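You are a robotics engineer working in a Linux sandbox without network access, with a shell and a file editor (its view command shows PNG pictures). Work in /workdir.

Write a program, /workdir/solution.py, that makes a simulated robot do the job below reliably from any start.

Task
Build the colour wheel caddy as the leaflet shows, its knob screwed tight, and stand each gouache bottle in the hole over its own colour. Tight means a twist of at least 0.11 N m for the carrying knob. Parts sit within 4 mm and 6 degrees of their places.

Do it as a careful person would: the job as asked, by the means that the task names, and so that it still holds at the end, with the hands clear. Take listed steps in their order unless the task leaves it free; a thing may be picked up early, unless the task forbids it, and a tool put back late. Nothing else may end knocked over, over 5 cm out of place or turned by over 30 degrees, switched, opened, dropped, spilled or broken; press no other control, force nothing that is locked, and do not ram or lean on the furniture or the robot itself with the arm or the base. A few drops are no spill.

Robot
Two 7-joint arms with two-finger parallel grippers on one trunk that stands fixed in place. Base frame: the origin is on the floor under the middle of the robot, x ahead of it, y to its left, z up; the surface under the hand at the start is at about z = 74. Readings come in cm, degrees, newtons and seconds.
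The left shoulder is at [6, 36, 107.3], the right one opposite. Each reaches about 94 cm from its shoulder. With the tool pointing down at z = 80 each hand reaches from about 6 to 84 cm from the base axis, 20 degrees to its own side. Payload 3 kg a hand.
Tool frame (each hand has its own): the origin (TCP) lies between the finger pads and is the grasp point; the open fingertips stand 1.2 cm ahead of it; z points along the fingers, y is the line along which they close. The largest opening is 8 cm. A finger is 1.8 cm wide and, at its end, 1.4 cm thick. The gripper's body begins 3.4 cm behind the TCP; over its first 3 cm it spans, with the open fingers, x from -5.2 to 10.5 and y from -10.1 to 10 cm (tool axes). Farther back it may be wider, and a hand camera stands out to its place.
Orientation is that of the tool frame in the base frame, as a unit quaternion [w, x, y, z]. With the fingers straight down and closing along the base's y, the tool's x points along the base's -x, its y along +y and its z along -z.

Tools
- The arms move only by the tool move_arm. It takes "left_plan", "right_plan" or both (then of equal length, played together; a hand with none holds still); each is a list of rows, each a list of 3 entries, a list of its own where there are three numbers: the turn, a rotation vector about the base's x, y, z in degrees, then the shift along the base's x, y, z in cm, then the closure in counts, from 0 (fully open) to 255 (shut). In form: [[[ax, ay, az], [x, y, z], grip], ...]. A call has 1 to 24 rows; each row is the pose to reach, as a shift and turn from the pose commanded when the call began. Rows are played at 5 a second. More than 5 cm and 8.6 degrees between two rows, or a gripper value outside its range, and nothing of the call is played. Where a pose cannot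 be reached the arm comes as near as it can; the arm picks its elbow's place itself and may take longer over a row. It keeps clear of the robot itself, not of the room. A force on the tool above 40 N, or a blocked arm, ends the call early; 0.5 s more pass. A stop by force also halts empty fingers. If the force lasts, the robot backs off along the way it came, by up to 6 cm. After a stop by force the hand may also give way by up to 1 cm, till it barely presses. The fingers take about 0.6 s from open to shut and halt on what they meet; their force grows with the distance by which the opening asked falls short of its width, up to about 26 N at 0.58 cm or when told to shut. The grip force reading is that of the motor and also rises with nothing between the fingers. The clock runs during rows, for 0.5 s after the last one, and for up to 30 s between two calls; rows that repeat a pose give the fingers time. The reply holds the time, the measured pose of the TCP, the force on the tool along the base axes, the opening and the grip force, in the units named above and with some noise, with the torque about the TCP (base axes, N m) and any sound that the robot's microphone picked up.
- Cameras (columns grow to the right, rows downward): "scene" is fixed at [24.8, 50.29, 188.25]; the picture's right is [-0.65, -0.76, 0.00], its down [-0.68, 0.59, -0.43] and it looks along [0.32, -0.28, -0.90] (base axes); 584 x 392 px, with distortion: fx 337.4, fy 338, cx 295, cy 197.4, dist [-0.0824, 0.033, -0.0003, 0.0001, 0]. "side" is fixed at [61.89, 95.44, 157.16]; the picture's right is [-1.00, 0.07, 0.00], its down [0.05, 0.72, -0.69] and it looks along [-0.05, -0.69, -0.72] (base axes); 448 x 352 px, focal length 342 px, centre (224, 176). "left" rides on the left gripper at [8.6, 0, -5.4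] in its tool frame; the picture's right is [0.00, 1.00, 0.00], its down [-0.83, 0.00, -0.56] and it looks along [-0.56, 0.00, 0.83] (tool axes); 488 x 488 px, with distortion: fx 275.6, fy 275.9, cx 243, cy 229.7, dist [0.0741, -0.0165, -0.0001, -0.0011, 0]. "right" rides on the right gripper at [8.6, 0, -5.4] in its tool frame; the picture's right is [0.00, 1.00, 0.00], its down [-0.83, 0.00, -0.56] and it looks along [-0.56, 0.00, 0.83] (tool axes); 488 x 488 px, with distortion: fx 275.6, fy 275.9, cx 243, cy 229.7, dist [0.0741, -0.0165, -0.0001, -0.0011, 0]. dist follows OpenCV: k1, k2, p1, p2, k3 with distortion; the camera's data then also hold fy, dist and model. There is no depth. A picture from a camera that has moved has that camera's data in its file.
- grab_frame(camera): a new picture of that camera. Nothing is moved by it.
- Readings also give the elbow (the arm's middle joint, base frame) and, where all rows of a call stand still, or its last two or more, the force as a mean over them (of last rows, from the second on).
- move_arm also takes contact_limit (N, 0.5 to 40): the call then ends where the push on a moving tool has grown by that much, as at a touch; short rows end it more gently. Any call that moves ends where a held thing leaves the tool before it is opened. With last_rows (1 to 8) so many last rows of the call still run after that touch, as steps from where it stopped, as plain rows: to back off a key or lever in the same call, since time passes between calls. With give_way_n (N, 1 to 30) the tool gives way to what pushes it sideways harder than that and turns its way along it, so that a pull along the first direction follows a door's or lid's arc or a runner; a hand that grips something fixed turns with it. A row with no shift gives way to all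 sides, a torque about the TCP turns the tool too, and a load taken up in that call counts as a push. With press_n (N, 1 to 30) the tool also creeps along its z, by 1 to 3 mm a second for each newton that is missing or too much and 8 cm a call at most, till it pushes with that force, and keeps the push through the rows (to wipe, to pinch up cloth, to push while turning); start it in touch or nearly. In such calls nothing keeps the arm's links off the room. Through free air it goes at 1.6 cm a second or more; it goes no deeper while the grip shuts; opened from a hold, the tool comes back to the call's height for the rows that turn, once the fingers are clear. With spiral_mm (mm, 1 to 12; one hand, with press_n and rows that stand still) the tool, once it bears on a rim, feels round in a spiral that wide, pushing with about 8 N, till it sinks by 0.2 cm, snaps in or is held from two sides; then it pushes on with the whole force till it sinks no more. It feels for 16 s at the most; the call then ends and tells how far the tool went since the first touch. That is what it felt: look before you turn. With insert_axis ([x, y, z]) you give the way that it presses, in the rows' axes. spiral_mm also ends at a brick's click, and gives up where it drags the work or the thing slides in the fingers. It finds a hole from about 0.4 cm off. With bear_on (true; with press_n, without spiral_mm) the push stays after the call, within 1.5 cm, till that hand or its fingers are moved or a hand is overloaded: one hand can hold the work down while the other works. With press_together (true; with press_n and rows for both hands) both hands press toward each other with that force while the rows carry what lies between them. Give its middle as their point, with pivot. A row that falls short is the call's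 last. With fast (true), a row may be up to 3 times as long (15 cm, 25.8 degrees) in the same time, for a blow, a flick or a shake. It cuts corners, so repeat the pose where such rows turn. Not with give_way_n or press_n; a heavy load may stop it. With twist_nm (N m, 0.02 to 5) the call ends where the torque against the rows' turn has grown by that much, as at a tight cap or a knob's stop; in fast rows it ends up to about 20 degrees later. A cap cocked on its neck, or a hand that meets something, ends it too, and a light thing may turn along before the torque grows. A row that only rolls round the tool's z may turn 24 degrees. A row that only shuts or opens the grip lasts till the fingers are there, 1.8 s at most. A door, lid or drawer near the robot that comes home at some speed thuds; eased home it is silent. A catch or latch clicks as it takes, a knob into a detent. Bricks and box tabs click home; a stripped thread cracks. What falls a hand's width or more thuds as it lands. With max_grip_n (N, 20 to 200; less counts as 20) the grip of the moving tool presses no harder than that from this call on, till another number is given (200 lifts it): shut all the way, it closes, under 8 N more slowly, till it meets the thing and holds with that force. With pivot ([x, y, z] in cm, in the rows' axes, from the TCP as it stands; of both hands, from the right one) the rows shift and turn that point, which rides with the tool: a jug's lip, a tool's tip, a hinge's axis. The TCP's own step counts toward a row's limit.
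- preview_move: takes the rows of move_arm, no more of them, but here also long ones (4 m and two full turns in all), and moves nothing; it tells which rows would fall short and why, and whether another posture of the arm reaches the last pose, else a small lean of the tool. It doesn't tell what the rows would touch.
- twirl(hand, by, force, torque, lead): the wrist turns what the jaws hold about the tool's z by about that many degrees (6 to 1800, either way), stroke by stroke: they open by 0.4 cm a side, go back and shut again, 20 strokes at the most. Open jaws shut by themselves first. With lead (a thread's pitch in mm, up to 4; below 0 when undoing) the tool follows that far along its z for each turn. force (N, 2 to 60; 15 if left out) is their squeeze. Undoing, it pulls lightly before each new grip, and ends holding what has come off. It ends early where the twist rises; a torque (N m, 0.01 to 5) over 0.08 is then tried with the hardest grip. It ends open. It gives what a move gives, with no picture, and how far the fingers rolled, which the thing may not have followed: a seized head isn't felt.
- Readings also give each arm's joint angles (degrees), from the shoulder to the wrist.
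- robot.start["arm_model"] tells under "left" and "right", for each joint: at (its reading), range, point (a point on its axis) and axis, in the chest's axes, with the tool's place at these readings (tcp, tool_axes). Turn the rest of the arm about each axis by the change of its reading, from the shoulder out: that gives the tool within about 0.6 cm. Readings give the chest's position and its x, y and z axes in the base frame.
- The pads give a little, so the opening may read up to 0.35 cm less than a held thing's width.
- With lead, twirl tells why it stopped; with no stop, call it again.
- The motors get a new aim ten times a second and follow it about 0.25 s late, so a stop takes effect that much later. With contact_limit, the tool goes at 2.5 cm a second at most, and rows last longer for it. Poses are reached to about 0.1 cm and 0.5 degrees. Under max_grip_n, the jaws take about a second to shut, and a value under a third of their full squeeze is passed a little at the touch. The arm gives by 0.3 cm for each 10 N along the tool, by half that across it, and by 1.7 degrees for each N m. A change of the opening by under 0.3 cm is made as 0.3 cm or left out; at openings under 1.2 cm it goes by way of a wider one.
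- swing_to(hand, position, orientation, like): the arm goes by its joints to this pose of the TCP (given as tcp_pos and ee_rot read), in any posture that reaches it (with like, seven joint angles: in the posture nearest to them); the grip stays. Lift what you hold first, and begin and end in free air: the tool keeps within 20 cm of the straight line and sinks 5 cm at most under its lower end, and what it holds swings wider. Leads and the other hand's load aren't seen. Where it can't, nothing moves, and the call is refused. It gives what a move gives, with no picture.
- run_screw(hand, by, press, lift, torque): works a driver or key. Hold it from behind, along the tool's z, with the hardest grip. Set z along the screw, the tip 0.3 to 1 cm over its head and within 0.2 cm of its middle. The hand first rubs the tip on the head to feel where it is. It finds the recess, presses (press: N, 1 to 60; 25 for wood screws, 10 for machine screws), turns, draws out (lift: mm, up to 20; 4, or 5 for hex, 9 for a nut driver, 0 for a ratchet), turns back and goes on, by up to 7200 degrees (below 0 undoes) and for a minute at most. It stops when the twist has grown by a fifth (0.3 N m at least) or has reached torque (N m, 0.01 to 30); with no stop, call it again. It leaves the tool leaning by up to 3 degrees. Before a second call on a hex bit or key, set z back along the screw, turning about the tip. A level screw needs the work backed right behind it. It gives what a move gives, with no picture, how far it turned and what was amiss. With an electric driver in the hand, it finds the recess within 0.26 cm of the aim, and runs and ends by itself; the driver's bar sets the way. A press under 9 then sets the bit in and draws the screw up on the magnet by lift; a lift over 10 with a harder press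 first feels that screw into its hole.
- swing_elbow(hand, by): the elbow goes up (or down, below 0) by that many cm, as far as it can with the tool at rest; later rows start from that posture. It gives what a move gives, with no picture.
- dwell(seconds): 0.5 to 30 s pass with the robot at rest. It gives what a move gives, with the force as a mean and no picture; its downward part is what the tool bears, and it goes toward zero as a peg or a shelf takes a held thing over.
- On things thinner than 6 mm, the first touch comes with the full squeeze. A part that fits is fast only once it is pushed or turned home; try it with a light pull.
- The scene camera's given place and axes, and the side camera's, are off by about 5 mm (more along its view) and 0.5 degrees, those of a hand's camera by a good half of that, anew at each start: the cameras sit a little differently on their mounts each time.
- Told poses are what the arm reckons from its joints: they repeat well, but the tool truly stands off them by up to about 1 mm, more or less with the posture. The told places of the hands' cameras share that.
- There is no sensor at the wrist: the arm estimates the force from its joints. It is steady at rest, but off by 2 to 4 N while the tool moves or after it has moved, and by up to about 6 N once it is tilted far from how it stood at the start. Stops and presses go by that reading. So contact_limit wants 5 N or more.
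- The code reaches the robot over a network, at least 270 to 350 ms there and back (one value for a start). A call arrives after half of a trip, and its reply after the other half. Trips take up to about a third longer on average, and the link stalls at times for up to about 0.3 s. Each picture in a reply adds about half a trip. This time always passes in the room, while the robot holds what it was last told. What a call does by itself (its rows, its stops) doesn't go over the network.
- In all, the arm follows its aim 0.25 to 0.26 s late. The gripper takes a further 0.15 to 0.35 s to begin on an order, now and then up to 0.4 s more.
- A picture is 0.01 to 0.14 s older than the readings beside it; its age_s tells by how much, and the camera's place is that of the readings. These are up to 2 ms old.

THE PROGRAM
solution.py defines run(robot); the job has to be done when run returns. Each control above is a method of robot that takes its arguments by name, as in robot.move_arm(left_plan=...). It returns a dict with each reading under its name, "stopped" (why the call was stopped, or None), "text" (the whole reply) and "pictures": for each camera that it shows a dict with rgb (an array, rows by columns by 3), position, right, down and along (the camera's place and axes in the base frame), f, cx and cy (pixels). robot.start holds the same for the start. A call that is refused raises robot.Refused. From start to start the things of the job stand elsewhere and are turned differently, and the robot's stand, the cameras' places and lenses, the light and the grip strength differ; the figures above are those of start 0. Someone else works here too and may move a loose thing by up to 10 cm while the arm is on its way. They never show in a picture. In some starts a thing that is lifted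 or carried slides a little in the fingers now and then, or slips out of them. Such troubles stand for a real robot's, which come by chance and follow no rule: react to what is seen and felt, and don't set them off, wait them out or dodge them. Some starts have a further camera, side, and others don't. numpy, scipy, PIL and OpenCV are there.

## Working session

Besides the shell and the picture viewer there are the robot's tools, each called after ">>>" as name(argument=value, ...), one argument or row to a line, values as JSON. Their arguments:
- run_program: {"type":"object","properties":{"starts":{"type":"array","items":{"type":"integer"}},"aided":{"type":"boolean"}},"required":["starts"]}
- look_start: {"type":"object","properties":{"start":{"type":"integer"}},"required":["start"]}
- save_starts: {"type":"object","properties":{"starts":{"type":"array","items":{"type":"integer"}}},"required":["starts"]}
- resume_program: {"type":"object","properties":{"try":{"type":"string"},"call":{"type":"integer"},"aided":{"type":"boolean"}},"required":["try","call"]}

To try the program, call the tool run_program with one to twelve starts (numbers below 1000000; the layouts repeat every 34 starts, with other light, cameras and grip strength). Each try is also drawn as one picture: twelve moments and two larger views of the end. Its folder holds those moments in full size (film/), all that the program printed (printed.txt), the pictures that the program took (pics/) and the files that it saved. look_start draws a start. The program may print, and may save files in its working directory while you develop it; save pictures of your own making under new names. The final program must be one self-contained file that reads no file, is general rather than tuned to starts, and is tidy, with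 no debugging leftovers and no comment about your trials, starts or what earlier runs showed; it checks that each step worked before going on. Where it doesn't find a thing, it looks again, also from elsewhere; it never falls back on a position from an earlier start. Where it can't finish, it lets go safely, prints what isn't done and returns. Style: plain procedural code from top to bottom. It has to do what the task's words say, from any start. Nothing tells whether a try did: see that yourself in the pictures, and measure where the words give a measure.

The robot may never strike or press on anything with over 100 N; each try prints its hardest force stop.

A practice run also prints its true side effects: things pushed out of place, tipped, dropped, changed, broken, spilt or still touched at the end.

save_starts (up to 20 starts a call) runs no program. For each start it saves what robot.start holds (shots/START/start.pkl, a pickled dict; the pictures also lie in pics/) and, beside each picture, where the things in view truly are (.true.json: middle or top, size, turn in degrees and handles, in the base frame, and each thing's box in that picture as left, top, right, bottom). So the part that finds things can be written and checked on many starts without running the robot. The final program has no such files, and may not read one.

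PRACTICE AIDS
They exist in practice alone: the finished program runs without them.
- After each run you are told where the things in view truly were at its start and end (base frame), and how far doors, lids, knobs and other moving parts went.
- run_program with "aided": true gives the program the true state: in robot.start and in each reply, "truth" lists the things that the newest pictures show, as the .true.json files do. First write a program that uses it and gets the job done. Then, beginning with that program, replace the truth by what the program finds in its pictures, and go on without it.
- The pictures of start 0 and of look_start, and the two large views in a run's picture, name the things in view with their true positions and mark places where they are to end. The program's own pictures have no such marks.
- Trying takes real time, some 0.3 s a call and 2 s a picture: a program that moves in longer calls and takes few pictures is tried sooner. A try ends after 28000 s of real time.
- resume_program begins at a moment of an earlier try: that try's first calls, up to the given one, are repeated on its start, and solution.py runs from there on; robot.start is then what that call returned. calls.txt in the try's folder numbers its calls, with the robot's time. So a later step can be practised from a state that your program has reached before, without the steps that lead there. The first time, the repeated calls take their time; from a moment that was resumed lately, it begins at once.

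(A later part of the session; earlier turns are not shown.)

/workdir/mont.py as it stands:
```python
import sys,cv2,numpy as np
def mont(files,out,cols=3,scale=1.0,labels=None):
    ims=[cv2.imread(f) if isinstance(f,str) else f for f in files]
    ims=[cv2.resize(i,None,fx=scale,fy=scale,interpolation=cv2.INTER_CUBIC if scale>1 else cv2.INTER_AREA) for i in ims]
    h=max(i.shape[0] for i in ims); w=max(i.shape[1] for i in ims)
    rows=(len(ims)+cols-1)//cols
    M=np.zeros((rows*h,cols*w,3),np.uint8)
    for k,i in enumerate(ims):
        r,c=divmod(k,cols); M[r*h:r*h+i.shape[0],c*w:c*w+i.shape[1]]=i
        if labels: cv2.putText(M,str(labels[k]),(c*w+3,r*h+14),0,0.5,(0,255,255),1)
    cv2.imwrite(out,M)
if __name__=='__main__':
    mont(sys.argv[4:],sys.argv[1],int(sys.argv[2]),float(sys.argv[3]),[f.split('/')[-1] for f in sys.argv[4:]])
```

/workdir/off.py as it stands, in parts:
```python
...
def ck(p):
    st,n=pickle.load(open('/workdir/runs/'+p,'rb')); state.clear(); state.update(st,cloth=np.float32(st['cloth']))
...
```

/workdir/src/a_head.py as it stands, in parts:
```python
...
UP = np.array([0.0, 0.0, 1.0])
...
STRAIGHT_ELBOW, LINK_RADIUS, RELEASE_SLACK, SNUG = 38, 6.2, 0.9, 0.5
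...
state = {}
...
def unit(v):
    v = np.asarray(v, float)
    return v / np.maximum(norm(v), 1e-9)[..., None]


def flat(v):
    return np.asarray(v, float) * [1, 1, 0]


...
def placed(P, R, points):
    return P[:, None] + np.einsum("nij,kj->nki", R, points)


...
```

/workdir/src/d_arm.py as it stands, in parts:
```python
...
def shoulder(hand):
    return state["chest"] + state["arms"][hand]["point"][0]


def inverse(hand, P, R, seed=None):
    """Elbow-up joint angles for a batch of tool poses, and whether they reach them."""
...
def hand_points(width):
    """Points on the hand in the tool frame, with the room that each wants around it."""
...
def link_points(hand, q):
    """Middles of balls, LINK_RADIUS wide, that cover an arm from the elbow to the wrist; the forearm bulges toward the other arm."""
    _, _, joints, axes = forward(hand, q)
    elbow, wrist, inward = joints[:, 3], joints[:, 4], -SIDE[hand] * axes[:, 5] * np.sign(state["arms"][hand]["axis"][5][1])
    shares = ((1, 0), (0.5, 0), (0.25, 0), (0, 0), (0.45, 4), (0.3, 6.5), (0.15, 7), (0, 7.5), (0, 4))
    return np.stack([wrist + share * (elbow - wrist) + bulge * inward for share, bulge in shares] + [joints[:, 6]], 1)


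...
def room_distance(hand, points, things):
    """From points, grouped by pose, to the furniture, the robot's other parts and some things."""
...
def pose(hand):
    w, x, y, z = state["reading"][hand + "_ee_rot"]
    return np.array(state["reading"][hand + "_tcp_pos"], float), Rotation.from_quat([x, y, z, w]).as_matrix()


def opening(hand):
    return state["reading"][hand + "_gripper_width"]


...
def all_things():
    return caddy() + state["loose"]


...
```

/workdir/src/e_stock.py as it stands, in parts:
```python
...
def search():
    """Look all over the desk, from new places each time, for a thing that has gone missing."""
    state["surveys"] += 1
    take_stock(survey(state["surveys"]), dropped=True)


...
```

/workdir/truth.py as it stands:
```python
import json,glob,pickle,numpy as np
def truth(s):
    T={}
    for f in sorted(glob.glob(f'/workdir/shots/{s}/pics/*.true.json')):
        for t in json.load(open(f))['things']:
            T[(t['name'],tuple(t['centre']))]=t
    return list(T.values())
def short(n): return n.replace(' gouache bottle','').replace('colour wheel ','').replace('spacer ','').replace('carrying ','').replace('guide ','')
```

```bash
cd /workdir && awk '$1>=168' runs/061_start272/log.txt | cut -c1-330 | head -70; cat runs/061_start287/log.txt | awk '$1>=385 && $1<=505' | grep -v -E " look | move_arm| swing_to|travel" | cut -c1-220
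```

```text
 168 t 296.6 r 551 move_arm {} l [63.74, 25.01, 82.5] F [-1.2, -4.5, -0.4] w 2.45  
 169 t 297.8 r 552 move_arm {} l [63.7, 24.97, 86.06] F [-0.6, -2.4, -1.1] w 2.45  
 170 t 297.8 r 553 look left
 171 t 299.6 r 554 move_arm {} l [63.75, 24.94, 92.02] F [-2.0, -3.2, -1.3] w 2.45  
 172 t 299.6 r 555 look left
 172 t 299.6 r 555 base [-0.01 -0.01 -0.01] -0.05 score 0.93 406 TRUE[colour e[-0.03  0.04 -0.01] tilt 0.0/0]
 172 t 299.6 r 555 seated? pillar 4 [ 0.04  0.05 -0.  ] tilt 0.8 score 0.80 104 TRUE[spacer e[ 0.07  0.   -0.02] tilt 0.8/0]
 172 t 299.6 r 555 CHECKPOINT ['pillar 4']
 173 t 302.6 r 557 move_arm {} l [63.74, 24.94, 92.01] F [-1.89, -3.41, -0.4] w 8.0  
 173 t 302.6 r 557 travel left [43.15 26.52 90.68] level 13.5 detour 0 lean 0 room 2.8 q [  14.  -10.    0.  159.   -0.   31. -166.]
 174 t 308.1 r 562 swing_to {'hand': 'left'} l [43.19, 26.51, 90.68] F [1.0, -0.1, 0.3] w 8.0  
 175 t 308.1 r 563 look left
 175 t 308.1 r 563 travel left [44.59 25.69 90.68] level 13.5 detour 0 lean 0 room 2.8 q [ 15.  -8.   0. 156.  -0.  32. -45.]
 176 t 312.4 r 566 swing_to {'hand': 'left'} l [44.64, 25.65, 90.69] F [-0.6, 0.0, 0.8] w 8.0  
 177 t 312.4 r 566 look left
 177 t 312.4 r 566 travel left [44.59 27.35 90.68] level 13.5 detour 0 lean 0 room 2.8 q [ 13.  -8.   0. 157.  -0.  32.  73.]
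 178 t 316.8 r 569 swing_to {'hand': 'left'} l [44.64, 27.33, 90.67] F [-1.0, -1.1, 0.6] w 8.0  
 179 t 316.8 r 570 look left
 179 t 316.8 r 570 follow pillar None [44.07 26.61 74.99] moved [-0.04  0.09 -0.09] tilt 94.1 score 0.48 TRUE[spacer e[-0.03 -0.09  0.19] tilt 94.1/90]
 179 t 316.8 r 574 PLAN pillar None [44.07 26.61 74.99] tilt 94 left ((4.6, 69, (0.7998576516864904), 2.0), (180)) cost 8.6 None [40.   10.   74.08] 0.0
 179 t 316.8 r 574 travel left [42.34 26.37 84.42] level 27 detour 0 lean 0 room 1.1 q [ 16. -35.  -0. 164. -12.  36.  33.]
 180 t 322.4 r 577 move_arm {} l [44.6, 27.3, 102.17] F [1.1, -0.6, -0.7] w 8.0  
 181 t 324.4 r 579 swing_to {'hand': 'left'} l [42.37, 26.41, 102.37] F [0.7, -0.1, 1.4] w 8.0  
 182 t 326.4 r 580 move_arm {} l [42.34, 26.31, 84.39] F [-0.3, 0.4, 2.4] w 8.0  
 183 t 326.4 r 581 look left
 183 t 326.4 r 581 follow pillar None [44.   26.66 74.8 ] moved [-0.06  0.05 -0.2 ] tilt 89.1 score 0.57 TRUE[spacer e[-0.1  -0.04 -0.  ] tilt 89.1/90]
 184 t 328.8 r 582 move_arm {} l [42.24, 26.42, 78.18] F [1.0, 0.4, 1.3] w 3.55  
 185 t 328.8 r 583 look left
 185 t 328.8 r 583 follow pillar None [44.05 26.64 74.78] moved [ 0.05 -0.01 -0.05] tilt 90.0 score 0.60 TRUE[spacer e[-0.05 -0.06 -0.02] tilt 90.0/90]
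 186 t 332.2 r 585 move_arm {'contact_limit': 9} l [42.26, 26.4, 75.6] F [0.1, -0.2, 2.1] w 3.55  
 187 t 332.2 r 586 look left
 187 t 332.2 r 587 at grip [ 0.01  0.   -0.05] 0.62 TRUE[spacer e[-0.04 -0.05 -0.02] tilt 90.1/90] tcp err [-0.01  0.01 -0.03]
 188 t 335.0 r 591 move_arm {} l [42.26, 26.35, 75.59] F [0.81, -0.89, 2.01] w 1.38  
 189 t 335.0 r 593 look left
 190 t 336.7 r 596 move_arm {} l [42.25, 26.3, 77.65] F [-0.3, 0.6, 0.0] w 1.38  
 191 t 338.0 r 597 move_arm {} l [42.25, 26.4, 81.6] F [0.7, 0.0, 0.5] w 1.38  
 192 t 338.0 r 598 look left
 192 t 338.0 r 598 hold pillar same 0.89 TRUE[spacer e[-0.06 -0.07  0.05] tilt 90.0/90]
 192 t 338.0 r 598 release cost 1.18
 192 t 338.0 r 598 MISHAP no clear way for the left hand at call 192
 192 t 338.0 r 598 CHECKPOINT ['pillar 4']
 192 t 338.0 r 599 release cost 1.27
 192 t 338.0 r 599 MISHAP no clear way for the left hand at call 192
 192 t 338.0 r 599 CHECKPOINT ['pillar 4']
 192 t 338.0 r 599 release cost 2.00
 192 t 338.0 r 599 MISHAP no clear way for the left hand at call 192
 192 t 338.0 r 599 CHECKPOINT ['pillar 4']
 192 t 338.0 r 600 MISHAP no clear way for the left hand at call 192
 192 t 338.0 r 600 CHECKPOINT ['pillar 4']
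 193 t 344.5 r 605 move_arm {'contact_limit': 6} l [42.26, 26.35, 75.58] F [-0.1, 0.7, 4.8] w 1.4 STOP stopped in row 17 (left hand): the force on the tool changed by as much as was asked; the commanded pose now lies on the row's line, as far along as the tool got 
 194 t 346.1 r 607 move_arm {} l [42.26, 26.35, 75.58] F [0.78, -0.15, 2.66] w 2.4  
 195 t 347.5 r 608 move_arm {} l [42.24, 26.37, 78.03] F [1.6, -0.6, 1.2] w 2.4  
 196 t 348.8 r 609 move_arm {} l [42.26, 26.37, 82.59] F [0.3, 0.3, 0.4] w 2.4  
 197 t 351.1 r 610 move_arm {} l [42.25, 26.35, 82.59] F [-0.02, -0.03, 0.52] w 8.0  
 197 t 351.1 r 611 MISHAP no clear way for the left hand at call 197
 197 t 351.1 r 611 CHECKPOINT ['pillar 4']
 197 t 351.1 r 611 MISHAP no clear way for the left hand at call 197
 197 t 351.1 r 611 CHECKPOINT ['pillar 4']
 197 t 351.1 r 612 MISHAP no clear way for the left hand at call 197
 197 t 351.1 r 612 CHECKPOINT ['pillar 4']
 197 t 351.1 r 612 MISHAP no clear way for the left hand at call 197
 197 t 351.1 r 612 CHECKPOINT ['pillar 4']
 197 t 351.1 r 612 MISHAP no clear way for the left hand at call 197
 197 t 351.1 r 612 CHECKPOINT ['pillar 4']
 197 t 351.1 r 613 MISHAP no clear way for the left hand at call 197
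 387 t 759.4 r1259 plate [-0.02  0.02  0.  ] 0.16 score 0.84 171
 387 t 759.4 r1259 base [-0.01  0.04 -0.  ] 0.17 score 0.87 60 TRUE[colour e[-0.02 -0.09 -0.07] tilt 0.0/0]
 391 t 770.6 r1280 stroke 270.0 270.0 False kno[65.6, -4.3, 85.4]/0/137.0 bas[65.6, -4.3, 78.4]/0/-81.0
 394 t 776.0 r1286 plate [ 0.03 -0.02  0.  ] 0.02 score 0.86 180
 394 t 776.0 r1286 base [ 0.04 -0.01  0.  ] 0.02 score 0.87 62 TRUE[colour e[ 0.02 -0.11 -0.07] tilt 0.0/0]
 398 t 786.9 r1308 stroke 270.0 270.0 False kno[65.6, -4.3, 85.3]/0/-133.0 bas[65.6, -4.3, 78.4]/0/-81.0
 401 t 792.2 r1316 plate [ 0.02 -0.03 -0.  ] 0.15 score 0.86 177
 401 t 792.2 r1316 base [ 0.02 -0.01 -0.  ] 0.17 score 0.88 62 TRUE[colour e[ 0.04 -0.12 -0.08] tilt 0.0/0]
 406 t 806.0 r1345 stroke 270.0 127.70971078827358 False kno[65.6, -4.3, 85.2]/0/-43.0 bas[65.6, -4.3, 78.4]/0/-81.0
 409 t 811.0 r1354 plate [-0.01 -0.02  0.01] -0.04 score 0.84 169
 409 t 811.0 r1354 base [-0.01  0.01  0.01] 0.01 score 0.89 59 TRUE[colour e[ 0.04 -0.1  -0.07] tilt 0.0/0]
 413 t 823.2 r1384 stroke 225.0 225.0 False kno[65.6, -4.3, 85.1]/0/169.0 bas[65.6, -4.3, 78.4]/0/-81.0
 416 t 828.4 r1393 plate [-0.03 -0.01  0.01] 0.05 score 0.86 168
 416 t 828.4 r1393 base [-0.03  0.02  0.01] 0.08 score 0.89 60 TRUE[colour e[ 0.01 -0.08 -0.06] tilt 0.0/0]
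 420 t 838.2 r1415 stroke 225.0 225.0 False kno[65.6, -4.3, 85.1]/0/-56.0 bas[65.6, -4.3, 78.4]/0/-81.0
 423 t 843.4 r1422 plate [ 0.01 -0.05  0.  ] 0.07 score 0.83 170
 423 t 843.4 r1422 base [ 0.01 -0.01 -0.  ] 0.08 score 0.89 61 TRUE[colour e[ 0.02 -0.09 -0.06] tilt 0.0/0]
 428 t 854.2 r1452 stroke 225.0 49.06723355341029 False kno[65.6, -4.3, 85.0]/0/78.0 bas[65.6, -4.3, 78.4]/0/-81.0
 432 t 860.3 r1461 MISHAP the knob is not tight yet at call 432
 432 t 860.3 r1461 CHECKPOINT ['knob']
 447 t 894.7 r1489 plate [-0.03 -0.01 -0.  ] 0.02 score 0.81 616
 447 t 894.7 r1490 base [-0.02  0.04 -0.01] -0.01 score 0.84 206 TRUE[colour e[-0.   -0.05 -0.07] tilt 0.0/0]
 447 t 894.7 r1490 seated? plate [-0.01 -0.06  0.01] tilt 0.0 score 0.82 616 TRUE[guide e[-0.01 -0.11 -0.05] tilt 0.0/0]
 447 t 894.7 r1491 seated? knob [ 0.02 -0.01  0.12] tilt 0.5 score 0.57 147 TRUE[carrying e[ 0.02 -0.06  0.06] tilt 0.5/0]
 447 t 894.7 r1491 follow bottle red [ 71.85 -22.16  78.59] moved [ 0.01 -0.01  0.06] tilt 0.0 score 0.72 TRUE[red e[-0.05 -0.06 -0.01] tilt 0.0/0]
 447 t 894.7 r1491 follow bottle teal [ 80.37 -27.16  78.57] moved [ 0.13 -0.14 -0.01] tilt 0.0 score 0.73 TRUE[teal e[-0.03 -0.26 -0.03] tilt 0.0/0]
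 447 t 894.7 r1491 follow bottle blue [81.25  7.44 78.52] moved [ 0.09 -0.04 -0.02] tilt 0.0 score 0.75 TRUE[blue e[ 0.05 -0.16 -0.08] tilt 0.0/0]
 447 t 894.7 r1492 follow bottle orange [85.12 -7.02 78.54] moved [ 0.07 -0.02 -0.02] tilt 0.0 score 0.68 TRUE[orange e[ 0.02 -0.12 -0.06] tilt 0.0/0]
 447 t 894.7 r1492 seated? red [ 0.02 -0.04  0.01] tilt 0.4 score 0.19 500 TRUE[orange e[-13.03   3.52   1.21] tilt 0.4/0]
 447 t 894.7 r1492 seated? orange [ 0.01 -0.04 -0.  ] tilt 0.9 score 0.19 479 TRUE[blue e[-11.74  -6.71   1.21] tilt 0.9/0]
 447 t 894.7 r1493 seated? yellow [-0.09 -0.01  1.54] tilt 1.5 score 0.22 628 TRUE[blue e[-16.7   -5.51   2.75] tilt 1.5/0]
 447 t 894.7 r1493 seated? green [0.01 0.04 1.39] tilt 0.5 score 0.20 601 TRUE[blue e[-20.87  -8.06   2.59] tilt 0.5/0]
 447 t 894.7 r1493 seated? teal [-0.01 -0.02  0.01] tilt 1.0 score 0.20 485 TRUE[red e[-12.76  16.72   1.21] tilt 1.0/0]
 447 t 894.7 r1494 seated? blue [ 0.02 -0.04  1.2 ] tilt 0.7 score 0.22 582 TRUE[red e[-10.13  12.44   2.4 ] tilt 0.7/0]
 447 t 894.7 r1494 seated? purple [-0.02 -0.04 -0.02] tilt 0.6 score 0.23 499 TRUE[red e[-5.31 11.26  1.19] tilt 0.6/0]
 447 t 894.7 r1494 seated? pink [ 0.01 -0.   -0.02] tilt 0.6 score 0.20 497 TRUE[red e[-1.02 13.9   1.19] tilt 0.6/0]
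 447 t 894.7 r1494 stock bottle red -2 [ 71.85 -22.16  78.59] tilt 0 score 0.72 TRUE[red e[-0.05 -0.06 -0.01] tilt 0.0/0]
 447 t 894.7 r1494 stock bottle yellow 42 [ 79.9  -33.17  78.58] tilt 0 score 0.75 TRUE[yellow e[-0.1  -0.07 -0.02] tilt 0.0/0]
 447 t 894.7 r1494 stock bottle pink 325 [ 75.17 -40.76  78.  ] tilt 0 score 0.69 TRUE[pink e[-0.03 -0.06  0.  ] tilt 0.0/0]
 447 t 894.7 r1494 stock bottle green 107 [ 68.1  -34.77  78.55] tilt 0 score 0.72 TRUE[green e[-0.1  -0.07 -0.05] tilt 0.0/0]
 447 t 894.7 r1494 stock bottle teal 178 [ 80.37 -27.16  78.57] tilt 0 score 0.73 TRUE[teal e[-0.03 -0.26 -0.03] tilt 0.0/0]
 447 t 894.7 r1494 stock bottle blue 229 [81.25  7.44 78.52] tilt 0 score 0.75 TRUE[blue e[ 0.05 -0.16 -0.08] tilt 0.0/0]
 447 t 894.7 r1494 stock bottle purple 262 [ 87.24 -40.09  78.01] tilt 0 score 0.69 TRUE[purple e[-0.06 -0.09  0.01] tilt 0.0/0]
 447 t 894.7 r1494 stock bottle orange 18 [85.12 -7.02 78.54] tilt 0 score 0.68 TRUE[orange e[ 0.02 -0.12 -0.06] tilt 0.0/0]
 447 t 894.7 r1494 CHECKPOINT ['knob']
 450 t 903.6 r1500 plate [-0.   -0.08  0.03] 0.00 score 0.81 205
 450 t 903.6 r1500 base [ 0.   -0.04  0.03] 0.09 score 0.88 71 TRUE[colour e[ 0.   -0.09 -0.04] tilt 0.0/0]
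 456 t 918.2 r1529 stroke 270.0 112.21633798990041 True kno[65.6, -4.3, 85.0]/0/9.0 bas[65.6, -4.3, 78.4]/0/-81.0
 466 t 938.9 r1547 plate [-0.01  0.01 -0.04] 0.63 score 0.81 614
 466 t 938.9 r1547 base [ 0.01  0.03 -0.04] 0.06 score 0.83 205 TRUE[colour e[ 0.01 -0.05 -0.08] tilt 0.0/0]
 466 t 938.9 r1547 CHECKPOINT ['knob']
 466 t 938.9 r1550 PLAN bottle red [ 71.85 -22.16  78.59] tilt 0 right ((9.0, 10, 0, 1.8), (60)) cost 1.3 red [72.06 -3.33 74.97] 0.0
 468 t 946.1 r1555 follow bottle red [ 71.85 -22.11  78.4 ] moved [ 0.    0.06 -0.19] tilt 0.0 score 0.71 TRUE[red e[-0.05 -0.01 -0.2 ] tilt 0.0/0]
 468 t 946.1 r1555 follow bottle yellow [ 79.88 -33.14  78.73] moved [-0.02  0.04  0.15] tilt 0.0 score 0.77 TRUE[yellow e[-0.12 -0.04  0.13] tilt 0.0/0]
 468 t 946.1 r1555 follow bottle teal [ 80.37 -27.01  78.45] moved [ 0.    0.15 -0.12] tilt 0.0 score 0.72 TRUE[teal e[-0.03 -0.11 -0.15] tilt 0.0/0]
 470 t 948.6 r1558 follow bottle red [ 71.85 -22.11  78.39] moved [ 0.01 -0.01 -0.01] tilt 0.0 score 0.66 TRUE[red e[-0.05 -0.01 -0.21] tilt 0.0/0]
 472 t 952.6 r1561 at grip [-0.01 -0.01  0.07] 0.62 TRUE[red e[-0.06 -0.02 -0.14] tilt 0.0/0] tcp err [ 0.05  0.   -0.  ]
 476 t 959.0 r1572 MISHAP the right hand was stopped in row 2 (right hand): the held thing left the tool; the commanded pose is now the measured one at call 476
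 476 t 959.0 r1572 CHECKPOINT ['knob']
 476 t 959.0 r1572 release cost 0.10
 477 t 960.6 r1573 MISHAP the bottle has slipped out of the fingers at call 477
 477 t 960.6 r1573 CHECKPOINT ['knob']
 492 t 994.0 r1601 plate [-0.04 -0.03  0.01] 0.54 score 0.80 619
 492 t 994.0 r1601 base [-0.03 -0.    0.01] -0.07 score 0.81 205 TRUE[colour e[-0.02 -0.06 -0.07] tilt 0.0/0]
 492 t 994.0 r1601 follow bottle yellow [ 80.   -33.18  78.59] moved [ 0.12 -0.04 -0.15] tilt 0.0 score 0.70 TRUE[yellow e[-0.   -0.08 -0.01] tilt 0.0/0]
 492 t 994.0 r1601 follow bottle pink [ 75.16 -40.83  77.99] moved [-0.01 -0.07 -0.02] tilt 0.0 score 0.67 TRUE[pink e[-0.04 -0.13 -0.01] tilt 0.0/0]
 492 t 994.0 r1601 follow bottle green [ 68.18 -34.75  78.6 ] moved [0.08 0.02 0.05] tilt 0.0 score 0.73 TRUE[green e[-0.02 -0.05 -0.  ] tilt 0.0/0]
 492 t 994.0 r1601 follow bottle teal [ 80.34 -27.04  78.57] moved [-0.04 -0.02  0.12] tilt 0.0 score 0.71 TRUE[teal e[-0.06 -0.14 -0.03] tilt 0.0/0]
 492 t 994.0 r1602 follow bottle purple [ 87.24 -40.13  78.04] moved [-0.   -0.04  0.04] tilt 0.0 score 0.68 TRUE[purple e[-0.06 -0.13  0.04] tilt 0.0/0]
 492 t 994.0 r1602 follow bottle orange [85.14 -6.99 78.54] moved [ 0.02  0.02 -0.  ] tilt 0.0 score 0.67 TRUE[orange e[ 0.04 -0.09 -0.06] tilt 0.0/0]
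 492 t 994.0 r1603 seated? red [ 0.03  0.02 -0.01] tilt 1.0 score 0.21 413 TRUE[orange e[-13.04   3.58   1.19] tilt 1.0/0]
 492 t 994.0 r1603 seated? orange [-0.01  0.02 -0.  ] tilt 0.7 score 0.19 232 TRUE[blue e[-11.79  -6.55   1.21] tilt 0.7/0]
 492 t 994.0 r1603 seated? yellow [-0.05 -0.05 -0.01] tilt 0.3 score 0.20 232 TRUE[blue e[-16.69  -5.45   1.19] tilt 0.3/0]
 492 t 994.0 r1603 seated? green [-0.   -0.    0.01] tilt 1.4 score 0.17 315 TRUE[blue e[-20.9   -8.02   1.21] tilt 1.4/0]
 492 t 994.0 r1604 seated? teal [ 0.   -0.05 -0.02] tilt 0.9 score 0.22 344 TRUE[red e[-12.66  16.57   1.19] tilt 0.9/0]
 492 t 994.0 r1604 seated? blue [ 0.01 -0.1  -0.02] tilt 0.8 score 0.24 441 TRUE[red e[-10.05  12.26   1.19] tilt 0.8/0]
 492 t 994.0 r1604 seated? purple [ 0.04 -0.    0.01] tilt 0.9 score 0.26 519 TRUE[red e[-5.16 11.19  1.22] tilt 0.9/0]
 492 t 994.0 r1605 seated? pink [ 0.03  0.02 -0.02] tilt 0.8 score 0.22 485 TRUE[red e[-0.9  13.83  1.19] tilt 0.8/0]
 492 t 994.0 r1606 stock bottle yellow 42 [ 80.   -33.18  78.59] tilt 0 score 0.70 TRUE[yellow e[-0.   -0.08 -0.01] tilt 0.0/0]
 492 t 994.0 r1606 stock bottle pink 325 [ 75.16 -40.83  77.99] tilt 0 score 0.67 TRUE[pink e[-0.04 -0.13 -0.01] tilt 0.0/0]
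 492 t 994.0 r1606 stock bottle green 107 [ 68.18 -34.75  78.6 ] tilt 0 score 0.73 TRUE[green e[-0.02 -0.05 -0.  ] tilt 0.0/0]
 492 t 994.0 r1606 stock bottle teal 178 [ 80.34 -27.04  78.57] tilt 0 score 0.71 TRUE[teal e[-0.06 -0.14 -0.03] tilt 0.0/0]
 492 t 994.0 r1606 stock bottle blue 229 [81.25  7.44 78.52] tilt 0 score 0.75 TRUE[blue e[ 0.05 -0.06 -0.08] tilt 0.0/0]
 492 t 994.0 r1606 stock bottle purple 262 [ 87.24 -40.13  78.04] tilt 0 score 0.68 TRUE[purple e[-0.06 -0.13  0.04] tilt 0.0/0]
 492 t 994.0 r1606 stock bottle orange 18 [85.14 -6.99 78.54] tilt 0 score 0.67 TRUE[orange e[ 0.04 -0.09 -0.06] tilt 0.0/0]
 492 t 994.0 r1606 stock bottle red -1 [ 71.83 -22.11  78.57] tilt 0 score 0.73 TRUE[red e[ 0.03 -0.11 -0.03] tilt 0.0/0]
 492 t 994.0 r1606 CHECKPOINT ['knob']
 492 t 994.0 r1607 PLAN bottle yellow [ 80.   -33.18  78.59] tilt 0 right ((9.0, 20, 0, 1.8), (180)) cost 1.3 yellow [64.56  2.09 74.99] 0.0
 494 t1002.8 r1613 follow bottle yellow [ 80.11 -33.2   78.68] moved [ 0.11 -0.02  0.09] tilt 0.0 score 0.70 TRUE[yellow e[ 0.11 -0.1   0.08] tilt 0.0/0]
 494 t1002.8 r1613 follow bottle pink [ 75.18 -40.78  78.08] moved [0.02 0.05 0.09] tilt 0.0 score 0.75 TRUE[pink e[-0.02 -0.08  0.08] tilt 0.0/0]
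 494 t1002.8 r1613 follow bottle green [ 68.12 -34.8   78.48] moved [-0.06 -0.04 -0.12] tilt 0.0 score 0.71 TRUE[green e[-0.08 -0.1  -0.12] tilt 0.0/0]
 494 t1002.8 r1613 follow bottle teal [ 80.26 -26.94  78.23] moved [-0.07  0.09 -0.35] tilt 0.0 score 0.72 TRUE[teal e[-0.14 -0.04 -0.37] tilt 0.0/0]
 494 t1002.8 r1613 follow bottle purple [ 87.22 -40.18  77.83] moved [-0.01 -0.05 -0.22] tilt 0.0 score 0.69 TRUE[purple e[-0.08 -0.18 -0.17] tilt 0.0/0]
 496 t1005.1 r1616 follow bottle yellow [ 80.01 -33.17  78.54] moved [-0.1   0.03 -0.14] tilt 0.0 score 0.65 TRUE[yellow e[ 0.01 -0.07 -0.06] tilt 0.0/0]
 498 t1009.1 r1619 at grip [ 0.01  0.   -0.  ] 0.62 TRUE[yellow e[ 0.02 -0.07 -0.07] tilt 0.0/0] tcp err [-0.02 -0.   -0.01]
 502 t1015.5 r1629 MISHAP the bottle has slipped out of the fingers at call 502
 502 t1015.5 r1629 CHECKPOINT ['knob']
```

```bash
cd /workdir && cat off.py | head -60; cat t22.py; grep -n "stroke" runs/061_start287/log.txt | cut -c1-160; awk '$1>=403 && $1<=406' runs/061_start287/log.txt | cut -c1-420
```

```text
import glob,pickle,sys,time
import numpy as np, cv2
from mont import mont
from truth import short
np.set_printoptions(precision=2,suppress=True,linewidth=170)
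for f in sorted(glob.glob('/workdir/src/*.py')): exec(compile(open(f).read(),f,'exec'))
exec(open('/workdir/dbg.py').read())
def note(*a,**k):
    if LOUD[0]: print(*a)
LOUD=[0]
def dump(*a): pass
def fresh():
    state.clear(); state.update(scale=0.97,eye={h:np.zeros(6) for h in HANDS},calibrated={h:False for h in HANDS})
def old(s):
    D=pickle.load(open(f'/workdir/runs/008_start{s}/views.pkl','rb')); fresh()
    return {k:make_view(v,v['hand'],v['width'],CAMERA_AT) for k,v in D['V'].items()},D['truth']
def bgr(v): return np.clip(v['image'],0,255).astype(np.uint8)[:,:,::-1].copy()
def overlay(things,v,z=2,solids=(),crop=None):
    im=cv2.resize(bgr(v),None,fx=z,fy=z,interpolation=cv2.INTER_CUBIC); U=[]
    for t in things:
        p,_=visible_outline(t,v,solids)
        for u in project(v,point_on(t,p)): cv2.circle(im,tuple(np.round(u*z+(z-1)/2).astype(int)),1,(255,0,255),-1)
    if crop:
        u=(project(v,middle(things[0]))*z).astype(int); im=cv2.copyMakeBorder(im,crop,crop,crop,crop,0); u=np.clip(u,0,488*z); im=im[u[1]:u[1]+2*crop,u[0]:u[0]+2*crop]
    return im
def tget(T,n): return [t for t in T if n in t['name']]
def oldcal(s):
    V,T=old(s); c=pickle.load(open('/workdir/cal.pkl','rb'))[s]
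    state.update(eye=c['eye'],scale=c['scale'],calibrated={h:True for h in HANDS}); return V,T,c['base']
def rect(v,t,w=3,lo=-1,hi=11,res=50):
    a=t['R'][:,2]; n=unit(np.cross(a,camera(v)[0]-middle(t))); s=state['scale']
    Z,X=np.meshgrid(np.arange(hi*res,lo*res,-1)/res,np.arange(-w*res,w*res)/res,indexing='ij')
    im=np.clip(sample(v['image'],project(v,t['c']+s*(Z[...,None]*a+X[...,None]*n)),cv2.INTER_CUBIC),0,255).astype(np.uint8)[:,:,::-1].copy()
    for z in range(lo,hi+1):
        y=int((hi-z)*res); cv2.line(im,(0,y),(25,y),(0,255,255),1); cv2.line(im,(2*w*res-25,y),(2*w*res,y),(0,255,255),1); cv2.putText(im,str(z),(27,y+4),0,.4,(0,255,255))
    for x in np.arange(-w,w,.5): cv2.line(im,(int((x+w)*res),0),(int((x+w)*res),12),(0,255,255),1)
    return im
def axes_for(a): return turn_onto(UP,unit(a)) if angle_between(a,UP)<179 else turn([180,0,0])
def start_state():
    state.update(desk=74.0,white={h:np.array([215.,195,170]) for h in HANDS})
def boot(V):
    start_state(); vs=[v for k,v in V.items() if k!='up']
    b=find_base(vs)
    for h in HANDS: b=calibrate(h,[v for v in vs if v['hand']==h],b,h=='left')
    state['desk']=b['c'][2]-2.2*state['scale']-.6
    vs=[v for k,v in V.items() if k[0] in 'LR']
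    find_furniture(vs); return vs,b
def err(t,T):
    c=[x for x in T if t['kind'] in x['name']]; m=middle(t)+(.5*UP if t['kind']=='plate' else 0)
    x=min(c,key=lambda x:norm(m-x['centre'])); e=m-x['centre']
    return '%s e%s tilt %.0f/%d sc %.2f'%(short(x['name']),e,tilt(t),x['tilt'],t['score']) if norm(e)<2 else 'FALSE %s tilt %.0f sc %.2f'%(m,tilt(t),t['score'])
def allthings(s):
    V,T=old(s); vs,b=boot(V); th=[b]; th+=find_plate(vs,th); th+=find_standing_bottles(vs,th)
    for t in tget(T,'bottle'):
        if t['tilt']>5: th+=find_lying_bottle(vs,th,t['name'].split()[0])
    th+=find_knob(vs,th); th+=find_pillars(vs,th)[:4]
    return V,T,vs,th

def big(v):
    if isinstance(v,dict) and 'image' in v: return dict(v,image=np.float32(v['image']),mount=v.get('mount',CAMERA_AT))
from off import *
import off
def carry_out(thing,plan): print('PLAN',thing['kind'],thing.get('slot'),middle(thing),tilt(thing).round(),plan['hand'],plan['hold'],'%.1f'%plan['cost'],plan['goal'].get('slot'),plan['goal']['c'],tilt(plan['goal']).round())
def roll_aside(thing,plan): print('ROLL',thing['kind'],middle(thing),{k:v for k,v in plan.items() if k!='R'},plan['R'][:,2])
off.carry_out=carry_out; off.roll_aside=roll_aside; off.inspect=lambda t:True; off.search=lambda:print('search')
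for c in sys.argv[1:]:
    ck(c); t0=time.time()
    done=next(k for k,s in enumerate(STEPS) if not set(s)<=set(state['built']))
    advance([s for s in STEPS[done] if s not in state['built']]); print('%.0f s'%(time.time()-t0))
553: 333 t 650.0 r1071 stroke 135.0 135.0 False kno[65.5, -4.4, 87.4]/0/92.0 bas[65.5, -4.4, 78.4]/0/-81.0
574: 347 t 675.8 r1104 stroke 270.0 25.50292693162133 False kno[65.5, -4.4, 85.7]/0/-43.0 bas[65.5, -4.4, 78.4]/0/-81.0
585: 355 t 689.7 r1129 stroke 270.0 40.996567499640044 False kno[65.5, -4.4, 85.6]/0/-88.0 bas[65.5, -4.4, 78.4]/0/-81.0
595: 362 t 706.6 r1162 stroke 225.0 225.0 False kno[65.5, -4.4, 85.6]/0/-149.0 bas[65.5, -4.4, 78.4]/0/-81.0
605: 369 t 721.5 r1191 stroke 225.0 225.0 False kno[65.6, -4.3, 85.6]/0/-14.0 bas[65.6, -4.3, 78.4]/0/-82.0
615: 376 t 736.8 r1215 stroke 225.0 225.0 False kno[65.6, -4.3, 85.5]/0/120.0 bas[65.6, -4.3, 78.4]/0/-81.0
626: 384 t 755.0 r1252 stroke 225.0 98.20763351091395 False kno[65.6, -4.3, 85.4]/0/-105.0 bas[65.6, -4.3, 78.4]/0/-81.0
636: 391 t 770.6 r1280 stroke 270.0 270.0 False kno[65.6, -4.3, 85.4]/0/137.0 bas[65.6, -4.3, 78.4]/0/-81.0
646: 398 t 786.9 r1308 stroke 270.0 270.0 False kno[65.6, -4.3, 85.3]/0/-133.0 bas[65.6, -4.3, 78.4]/0/-81.0
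657: 406 t 806.0 r1345 stroke 270.0 127.70971078827358 False kno[65.6, -4.3, 85.2]/0/-43.0 bas[65.6, -4.3, 78.4]/0/-81.0
667: 413 t 823.2 r1384 stroke 225.0 225.0 False kno[65.6, -4.3, 85.1]/0/169.0 bas[65.6, -4.3, 78.4]/0/-81.0
677: 420 t 838.2 r1415 stroke 225.0 225.0 False kno[65.6, -4.3, 85.1]/0/-56.0 bas[65.6, -4.3, 78.4]/0/-81.0
688: 428 t 854.2 r1452 stroke 225.0 49.06723355341029 False kno[65.6, -4.3, 85.0]/0/78.0 bas[65.6, -4.3, 78.4]/0/-81.0
753: 456 t 918.2 r1529 stroke 270.0 112.21633798990041 True kno[65.6, -4.3, 85.0]/0/9.0 bas[65.6, -4.3, 78.4]/0/-81.0
 403 t 795.3 r1318 move_arm {} r [65.72, -4.43, 87.02] F [-1.2, -0.3, 0.7] w 4.64  
 404 t 797.8 r1323 move_arm {} r [65.68, -4.39, 87.03] F [-1.43, 1.01, -0.02] w 3.45  
 405 t 802.2 r1335 move_arm {'press_n': 10, 'twist_nm': 0.3} r [65.62, -4.44, 87.0] F [-0.2, -0.1, -0.4] w 3.45 STOP stopped in row 12 (right hand): the torque grew by the amount asked; the commanded pose is now the measured one 
 406 t 806.0 r1345 move_arm {'press_n': 14, 'twist_nm': 0.3} r [65.62, -4.42, 86.99] F [-5.7, -3.7, 14.0] w 3.45  
 406 t 806.0 r1345 stroke 270.0 127.70971078827358 False kno[65.6, -4.3, 85.2]/0/-43.0 bas[65.6, -4.3, 78.4]/0/-81.0
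```

```bash
cd /workdir && cat > t80.py <<'EOF'
import glob,re
tot={'A':0,'Astop':0,'B':0,'Bstop':0,'C':0,'Cstop':0}
for f in sorted(glob.glob('runs/05[5-9]_*/log.txt')+glob.glob('runs/06*/log.txt')):
    seq=[];out=[]
    for l in open(f):
        if 'twist_nm' in l:
            m=re.search(r'stopped in row (\d+)',l); seq.append(int(m.group(1)) if m else 0)
        if ' stroke ' in l:
            w=l.split(' stroke ')[1].split()
            out.append((seq,w[2],round(float(w[1])))); seq=[]
    odd=[(s,t) for s,t,a in out if len(s)>1]
    print(f[5:17],len(out),sum(a for _,_,a in out),odd)
EOF
python3 t80.py
```

```text
055_start241 10 2337 [([5, 6, 3], 'True')]
055_start243 12 2594 [([16, 3, 3], 'True')]
055_start244 0 0 []
055_start245 9 1959 [([19, 3, 3], 'True')]
055_start246 9 2101 [([8, 3, 2], 'True')]
055_start248 8 1830 [([8, 3, 2], 'True')]
055_start250 11 2704 [([13, 3, 2], 'True')]
055_start251 9 2093 [([8, 3, 2], 'True')]
055_start252 11 2634 [([7, 2, 3], 'True')]
055_start254 9 2027 [([2, 3, 4], 'True')]
055_start255 11 2031 [([5, 0], 'False'), ([7, 0], 'False'), ([19, 3, 3], 'True')]
055_start256 9 2203 [([17, 3, 2], 'True')]
058_start209 12 2588 [([15, 3, 3], 'True')]
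058_start227 9 2254 [([22, 3, 3], 'True')]
058_start244 11 2311 [([7, 0], 'False'), ([17, 3, 3], 'True')]
058_start252 12 2606 [([4, 10], 'False'), ([2, 2, 3], 'True')]
058_start257 11 2507 [([2, 2, 2], 'True')]
058_start258 10 1963 [([15, 3, 5], 'False'), ([2, 3, 3], 'True')]
058_start259 8 1869 [([11, 3, 3], 'True')]
058_start260 9 1943 [([17, 4, 0], 'False'), ([2, 3, 3], 'True')]
058_start261 9 2269 [([23, 3, 3], 'True')]
058_start262 10 2363 [([7, 3, 3], 'True')]
058_start263 13 2508 [([18, 0], 'False'), ([5, 0], 'False'), ([9, 3, 2], 'True')]
058_start264 9 2199 [([20, 3, 3], 'True')]
059_start257 0 0 []
060_start265 9 1873 [([4, 3, 3], 'True')]
060_start266 8 1817 [([7, 6, 3], 'True')]
060_start267 12 1977 [([12, 0], 'False'), ([5, 0], 'False'), ([12, 0], 'False'), ([7, 0], 'False'), ([4, 7, 0], 'False'), ([15, 3, 3], 'True')]
060_start268 12 2421 [([2, 3, 3], 'True')]
060_start269 8 1819 [([7, 3, 3], 'True')]
060_start270 9 2128 [([10, 3, 3], 'True')]
060_start271 8 1824 [([7, 3, 3], 'True')]
060_start272 0 0 []
060_start273 9 2032 [([3, 3, 3], 'True')]
060_start274 13 2447 [([9, 0], 'False'), ([7, 9, 0], 'False'), ([2, 3, 3], 'True')]
060_start275 10 2336 [([13, 0], 'False'), ([17, 3, 3], 'True')]
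060_start276 8 1997 [([23, 3, 3], 'True')]
061_start272 0 0 []
061_start277 11 2593 [([4, 3, 3], 'True')]
061_start278 10 2320 [([23, 0], 'False'), ([5, 3, 3], 'True')]
061_start279 11 1917 [([3, 0], 'False'), ([9, 4, 0], 'False'), ([2, 3, 3], 'True')]
061_start280 9 2080 [([6, 3, 3], 'True')]
061_start281 13 2593 [([18, 0], 'False'), ([3, 3, 3], 'True')]
061_start282 8 1801 [([11, 0], 'False'), ([7, 3, 3], 'True')]
061_start283 11 2640 [([9, 3, 3], 'True')]
061_start284 12 2656 [([8, 0], 'False'), ([3, 4, 3], 'True')]
061_start285 9 2092 [([7, 3, 3], 'True')]
061_start286 11 2612 [([6, 3, 3], 'True')]
061_start287 14 2254 [([3, 0], 'False'), ([5, 0], 'False'), ([10, 0], 'False'), ([12, 0], 'False'), ([5, 0], 'False'), ([11, 3, 4], 'True')]
```

```bash
cd /workdir && cat > t81.py <<'EOF'
from off import *
ck('runs/061_start272/c_0192.pkl')
hand='left'; here,axes=pose(hand); now=np.array([state['reading'][hand+'_joint angles']]); print(here,axes,now); print(state['arms'][hand]['range'])
for rise in (2,4,6,8,10,14,18,22):
    for lean in (0,-0.3,-0.6):
        p=here+(UP+lean*unit(flat(shoulder(hand)-here)))*rise
        q,r=inverse(hand,p[None],axes[None],now)
        pts=hand_points(opening(hand))[0]
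        print(rise,lean,q.round(),r,room_distance(hand,placed(p[None],axes[None],pts),all_things()).min().round(1),(room_distance(hand,link_points(hand,q),all_things()).min()-LINK_RADIUS).round(1))
EOF
python3 t81.py
```

```text
Traceback (most recent call last):
  File "/workdir/t81.py", line 2, in <module>
    ck('runs/061_start272/c_0192.pkl')
    ~~^^^^^^^^^^^^^^^^^^^^^^^^^^^^^^^^
  File "/workdir/off.py", line 68, in ck
    st,n=pickle.load(open('/workdir/runs/'+p,'rb')); state.clear(); state.update(st,cloth=np.float32(st['cloth']))
                     ~~~~^^^^^^^^^^^^^^^^^^^^^^^^^
FileNotFoundError: [Errno 2] No such file or directory: '/workdir/runs/runs/061_start272/c_0192.pkl'
```

```bash
cd /workdir && sed -i "s#ck('runs/#ck('#" t81.py && python3 t81.py
```

```text
[42.25 26.4  81.6 ] [[-0.92 -0.14  0.36]
 [-0.13  0.99  0.05]
 [-0.36  0.   -0.93]] [[ -74.6   36.7   74.6  158.  -111.1   37.   105.2]]
[[-164.0, 164.0], [-99.0, 99.0], [-164.0, 164.0], [6.0, 174.0], [-164.0, 164.0], [-33.0, 179.0], [-209.0, 119.0]]
2 0 [[   3.    5.    2.  155. -107.    5.  115.]] [False] 8.2 0.8
2 -0.3 [[   3.    6.    1.  155. -105.    5.  115.]] [False] 8.2 1.1
2 -0.6 [[   4.    7.    1.  154. -104.    5.  115.]] [False] 8.2 1.4
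4 0 [[  3.   1.   1. 159. -94.   5. 105.]] [ True] 9.0 -1.3
4 -0.3 [[  4.   2.   0. 157. -91.   5. 102.]] [ True] 9.0 -0.6
4 -0.6 [[  4.   3.   0. 156. -88.   5. 100.]] [ True] 9.0 0.1
6 0 [[ -93.   95.   87.  165. -115.   91.   80.]] [False] 9.0 -2.4
6 -0.3 [[ -88.   63.   91.  160. -103.   63.   88.]] [ True] 9.0 -0.2
6 -0.6 [[  4.  -0.   2. 158. -71.   6.  84.]] [ True] 9.0 -0.7
8 0 [[ -92.   95.   92.  165. -111.   92.   80.]] [False] 9.0 -2.4
8 -0.3 [[ -88.   86.   93.  160. -107.   84.   82.]] [ True] 9.0 -0.2
8 -0.6 [[-85.  52.  93. 155. -95.  53.  87.]] [ True] 9.0 1.5
10 0 [[ -92.   95.   96.  165. -107.   93.   80.]] [False] 9.0 -2.3
10 -0.3 [[ -87.   91.   96.  159. -106.   90.   80.]] [ True] 9.0 0.2
10 -0.6 [[-85.  60.  96. 153. -94.  62.  84.]] [ True] 9.0 2.3
14 0 [[-90.  95. 105. 164. -99.  96.  79.]] [False] 9.0 -2.1
14 -0.3 [[-85.  88. 103. 156. -98.  89.  80.]] [ True] 9.0 1.1
14 -0.6 [[-83.  62. 100. 149. -89.  67.  80.]] [ True] 9.0 2.8
18 0 [[-87.  95. 113. 161. -91.  99.  79.]] [ True] 9.0 -1.9
18 -0.3 [[-83.  82. 109. 152. -90.  87.  79.]] [ True] 9.0 1.8
18 -0.6 [[-82.  59. 104. 143. -82.  68.  77.]] [ True] 9.0 2.8
22 0 [[-85.  94. 120. 158. -85. 101.  79.]] [ True] 9.0 -1.7
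22 -0.3 [[-82.  77. 114. 148. -84.  87.  77.]] [ True] 9.0 2.5
22 -0.6 [[-80.  55. 107. 138. -76.  68.  73.]] [ True] 9.0 2.8
```

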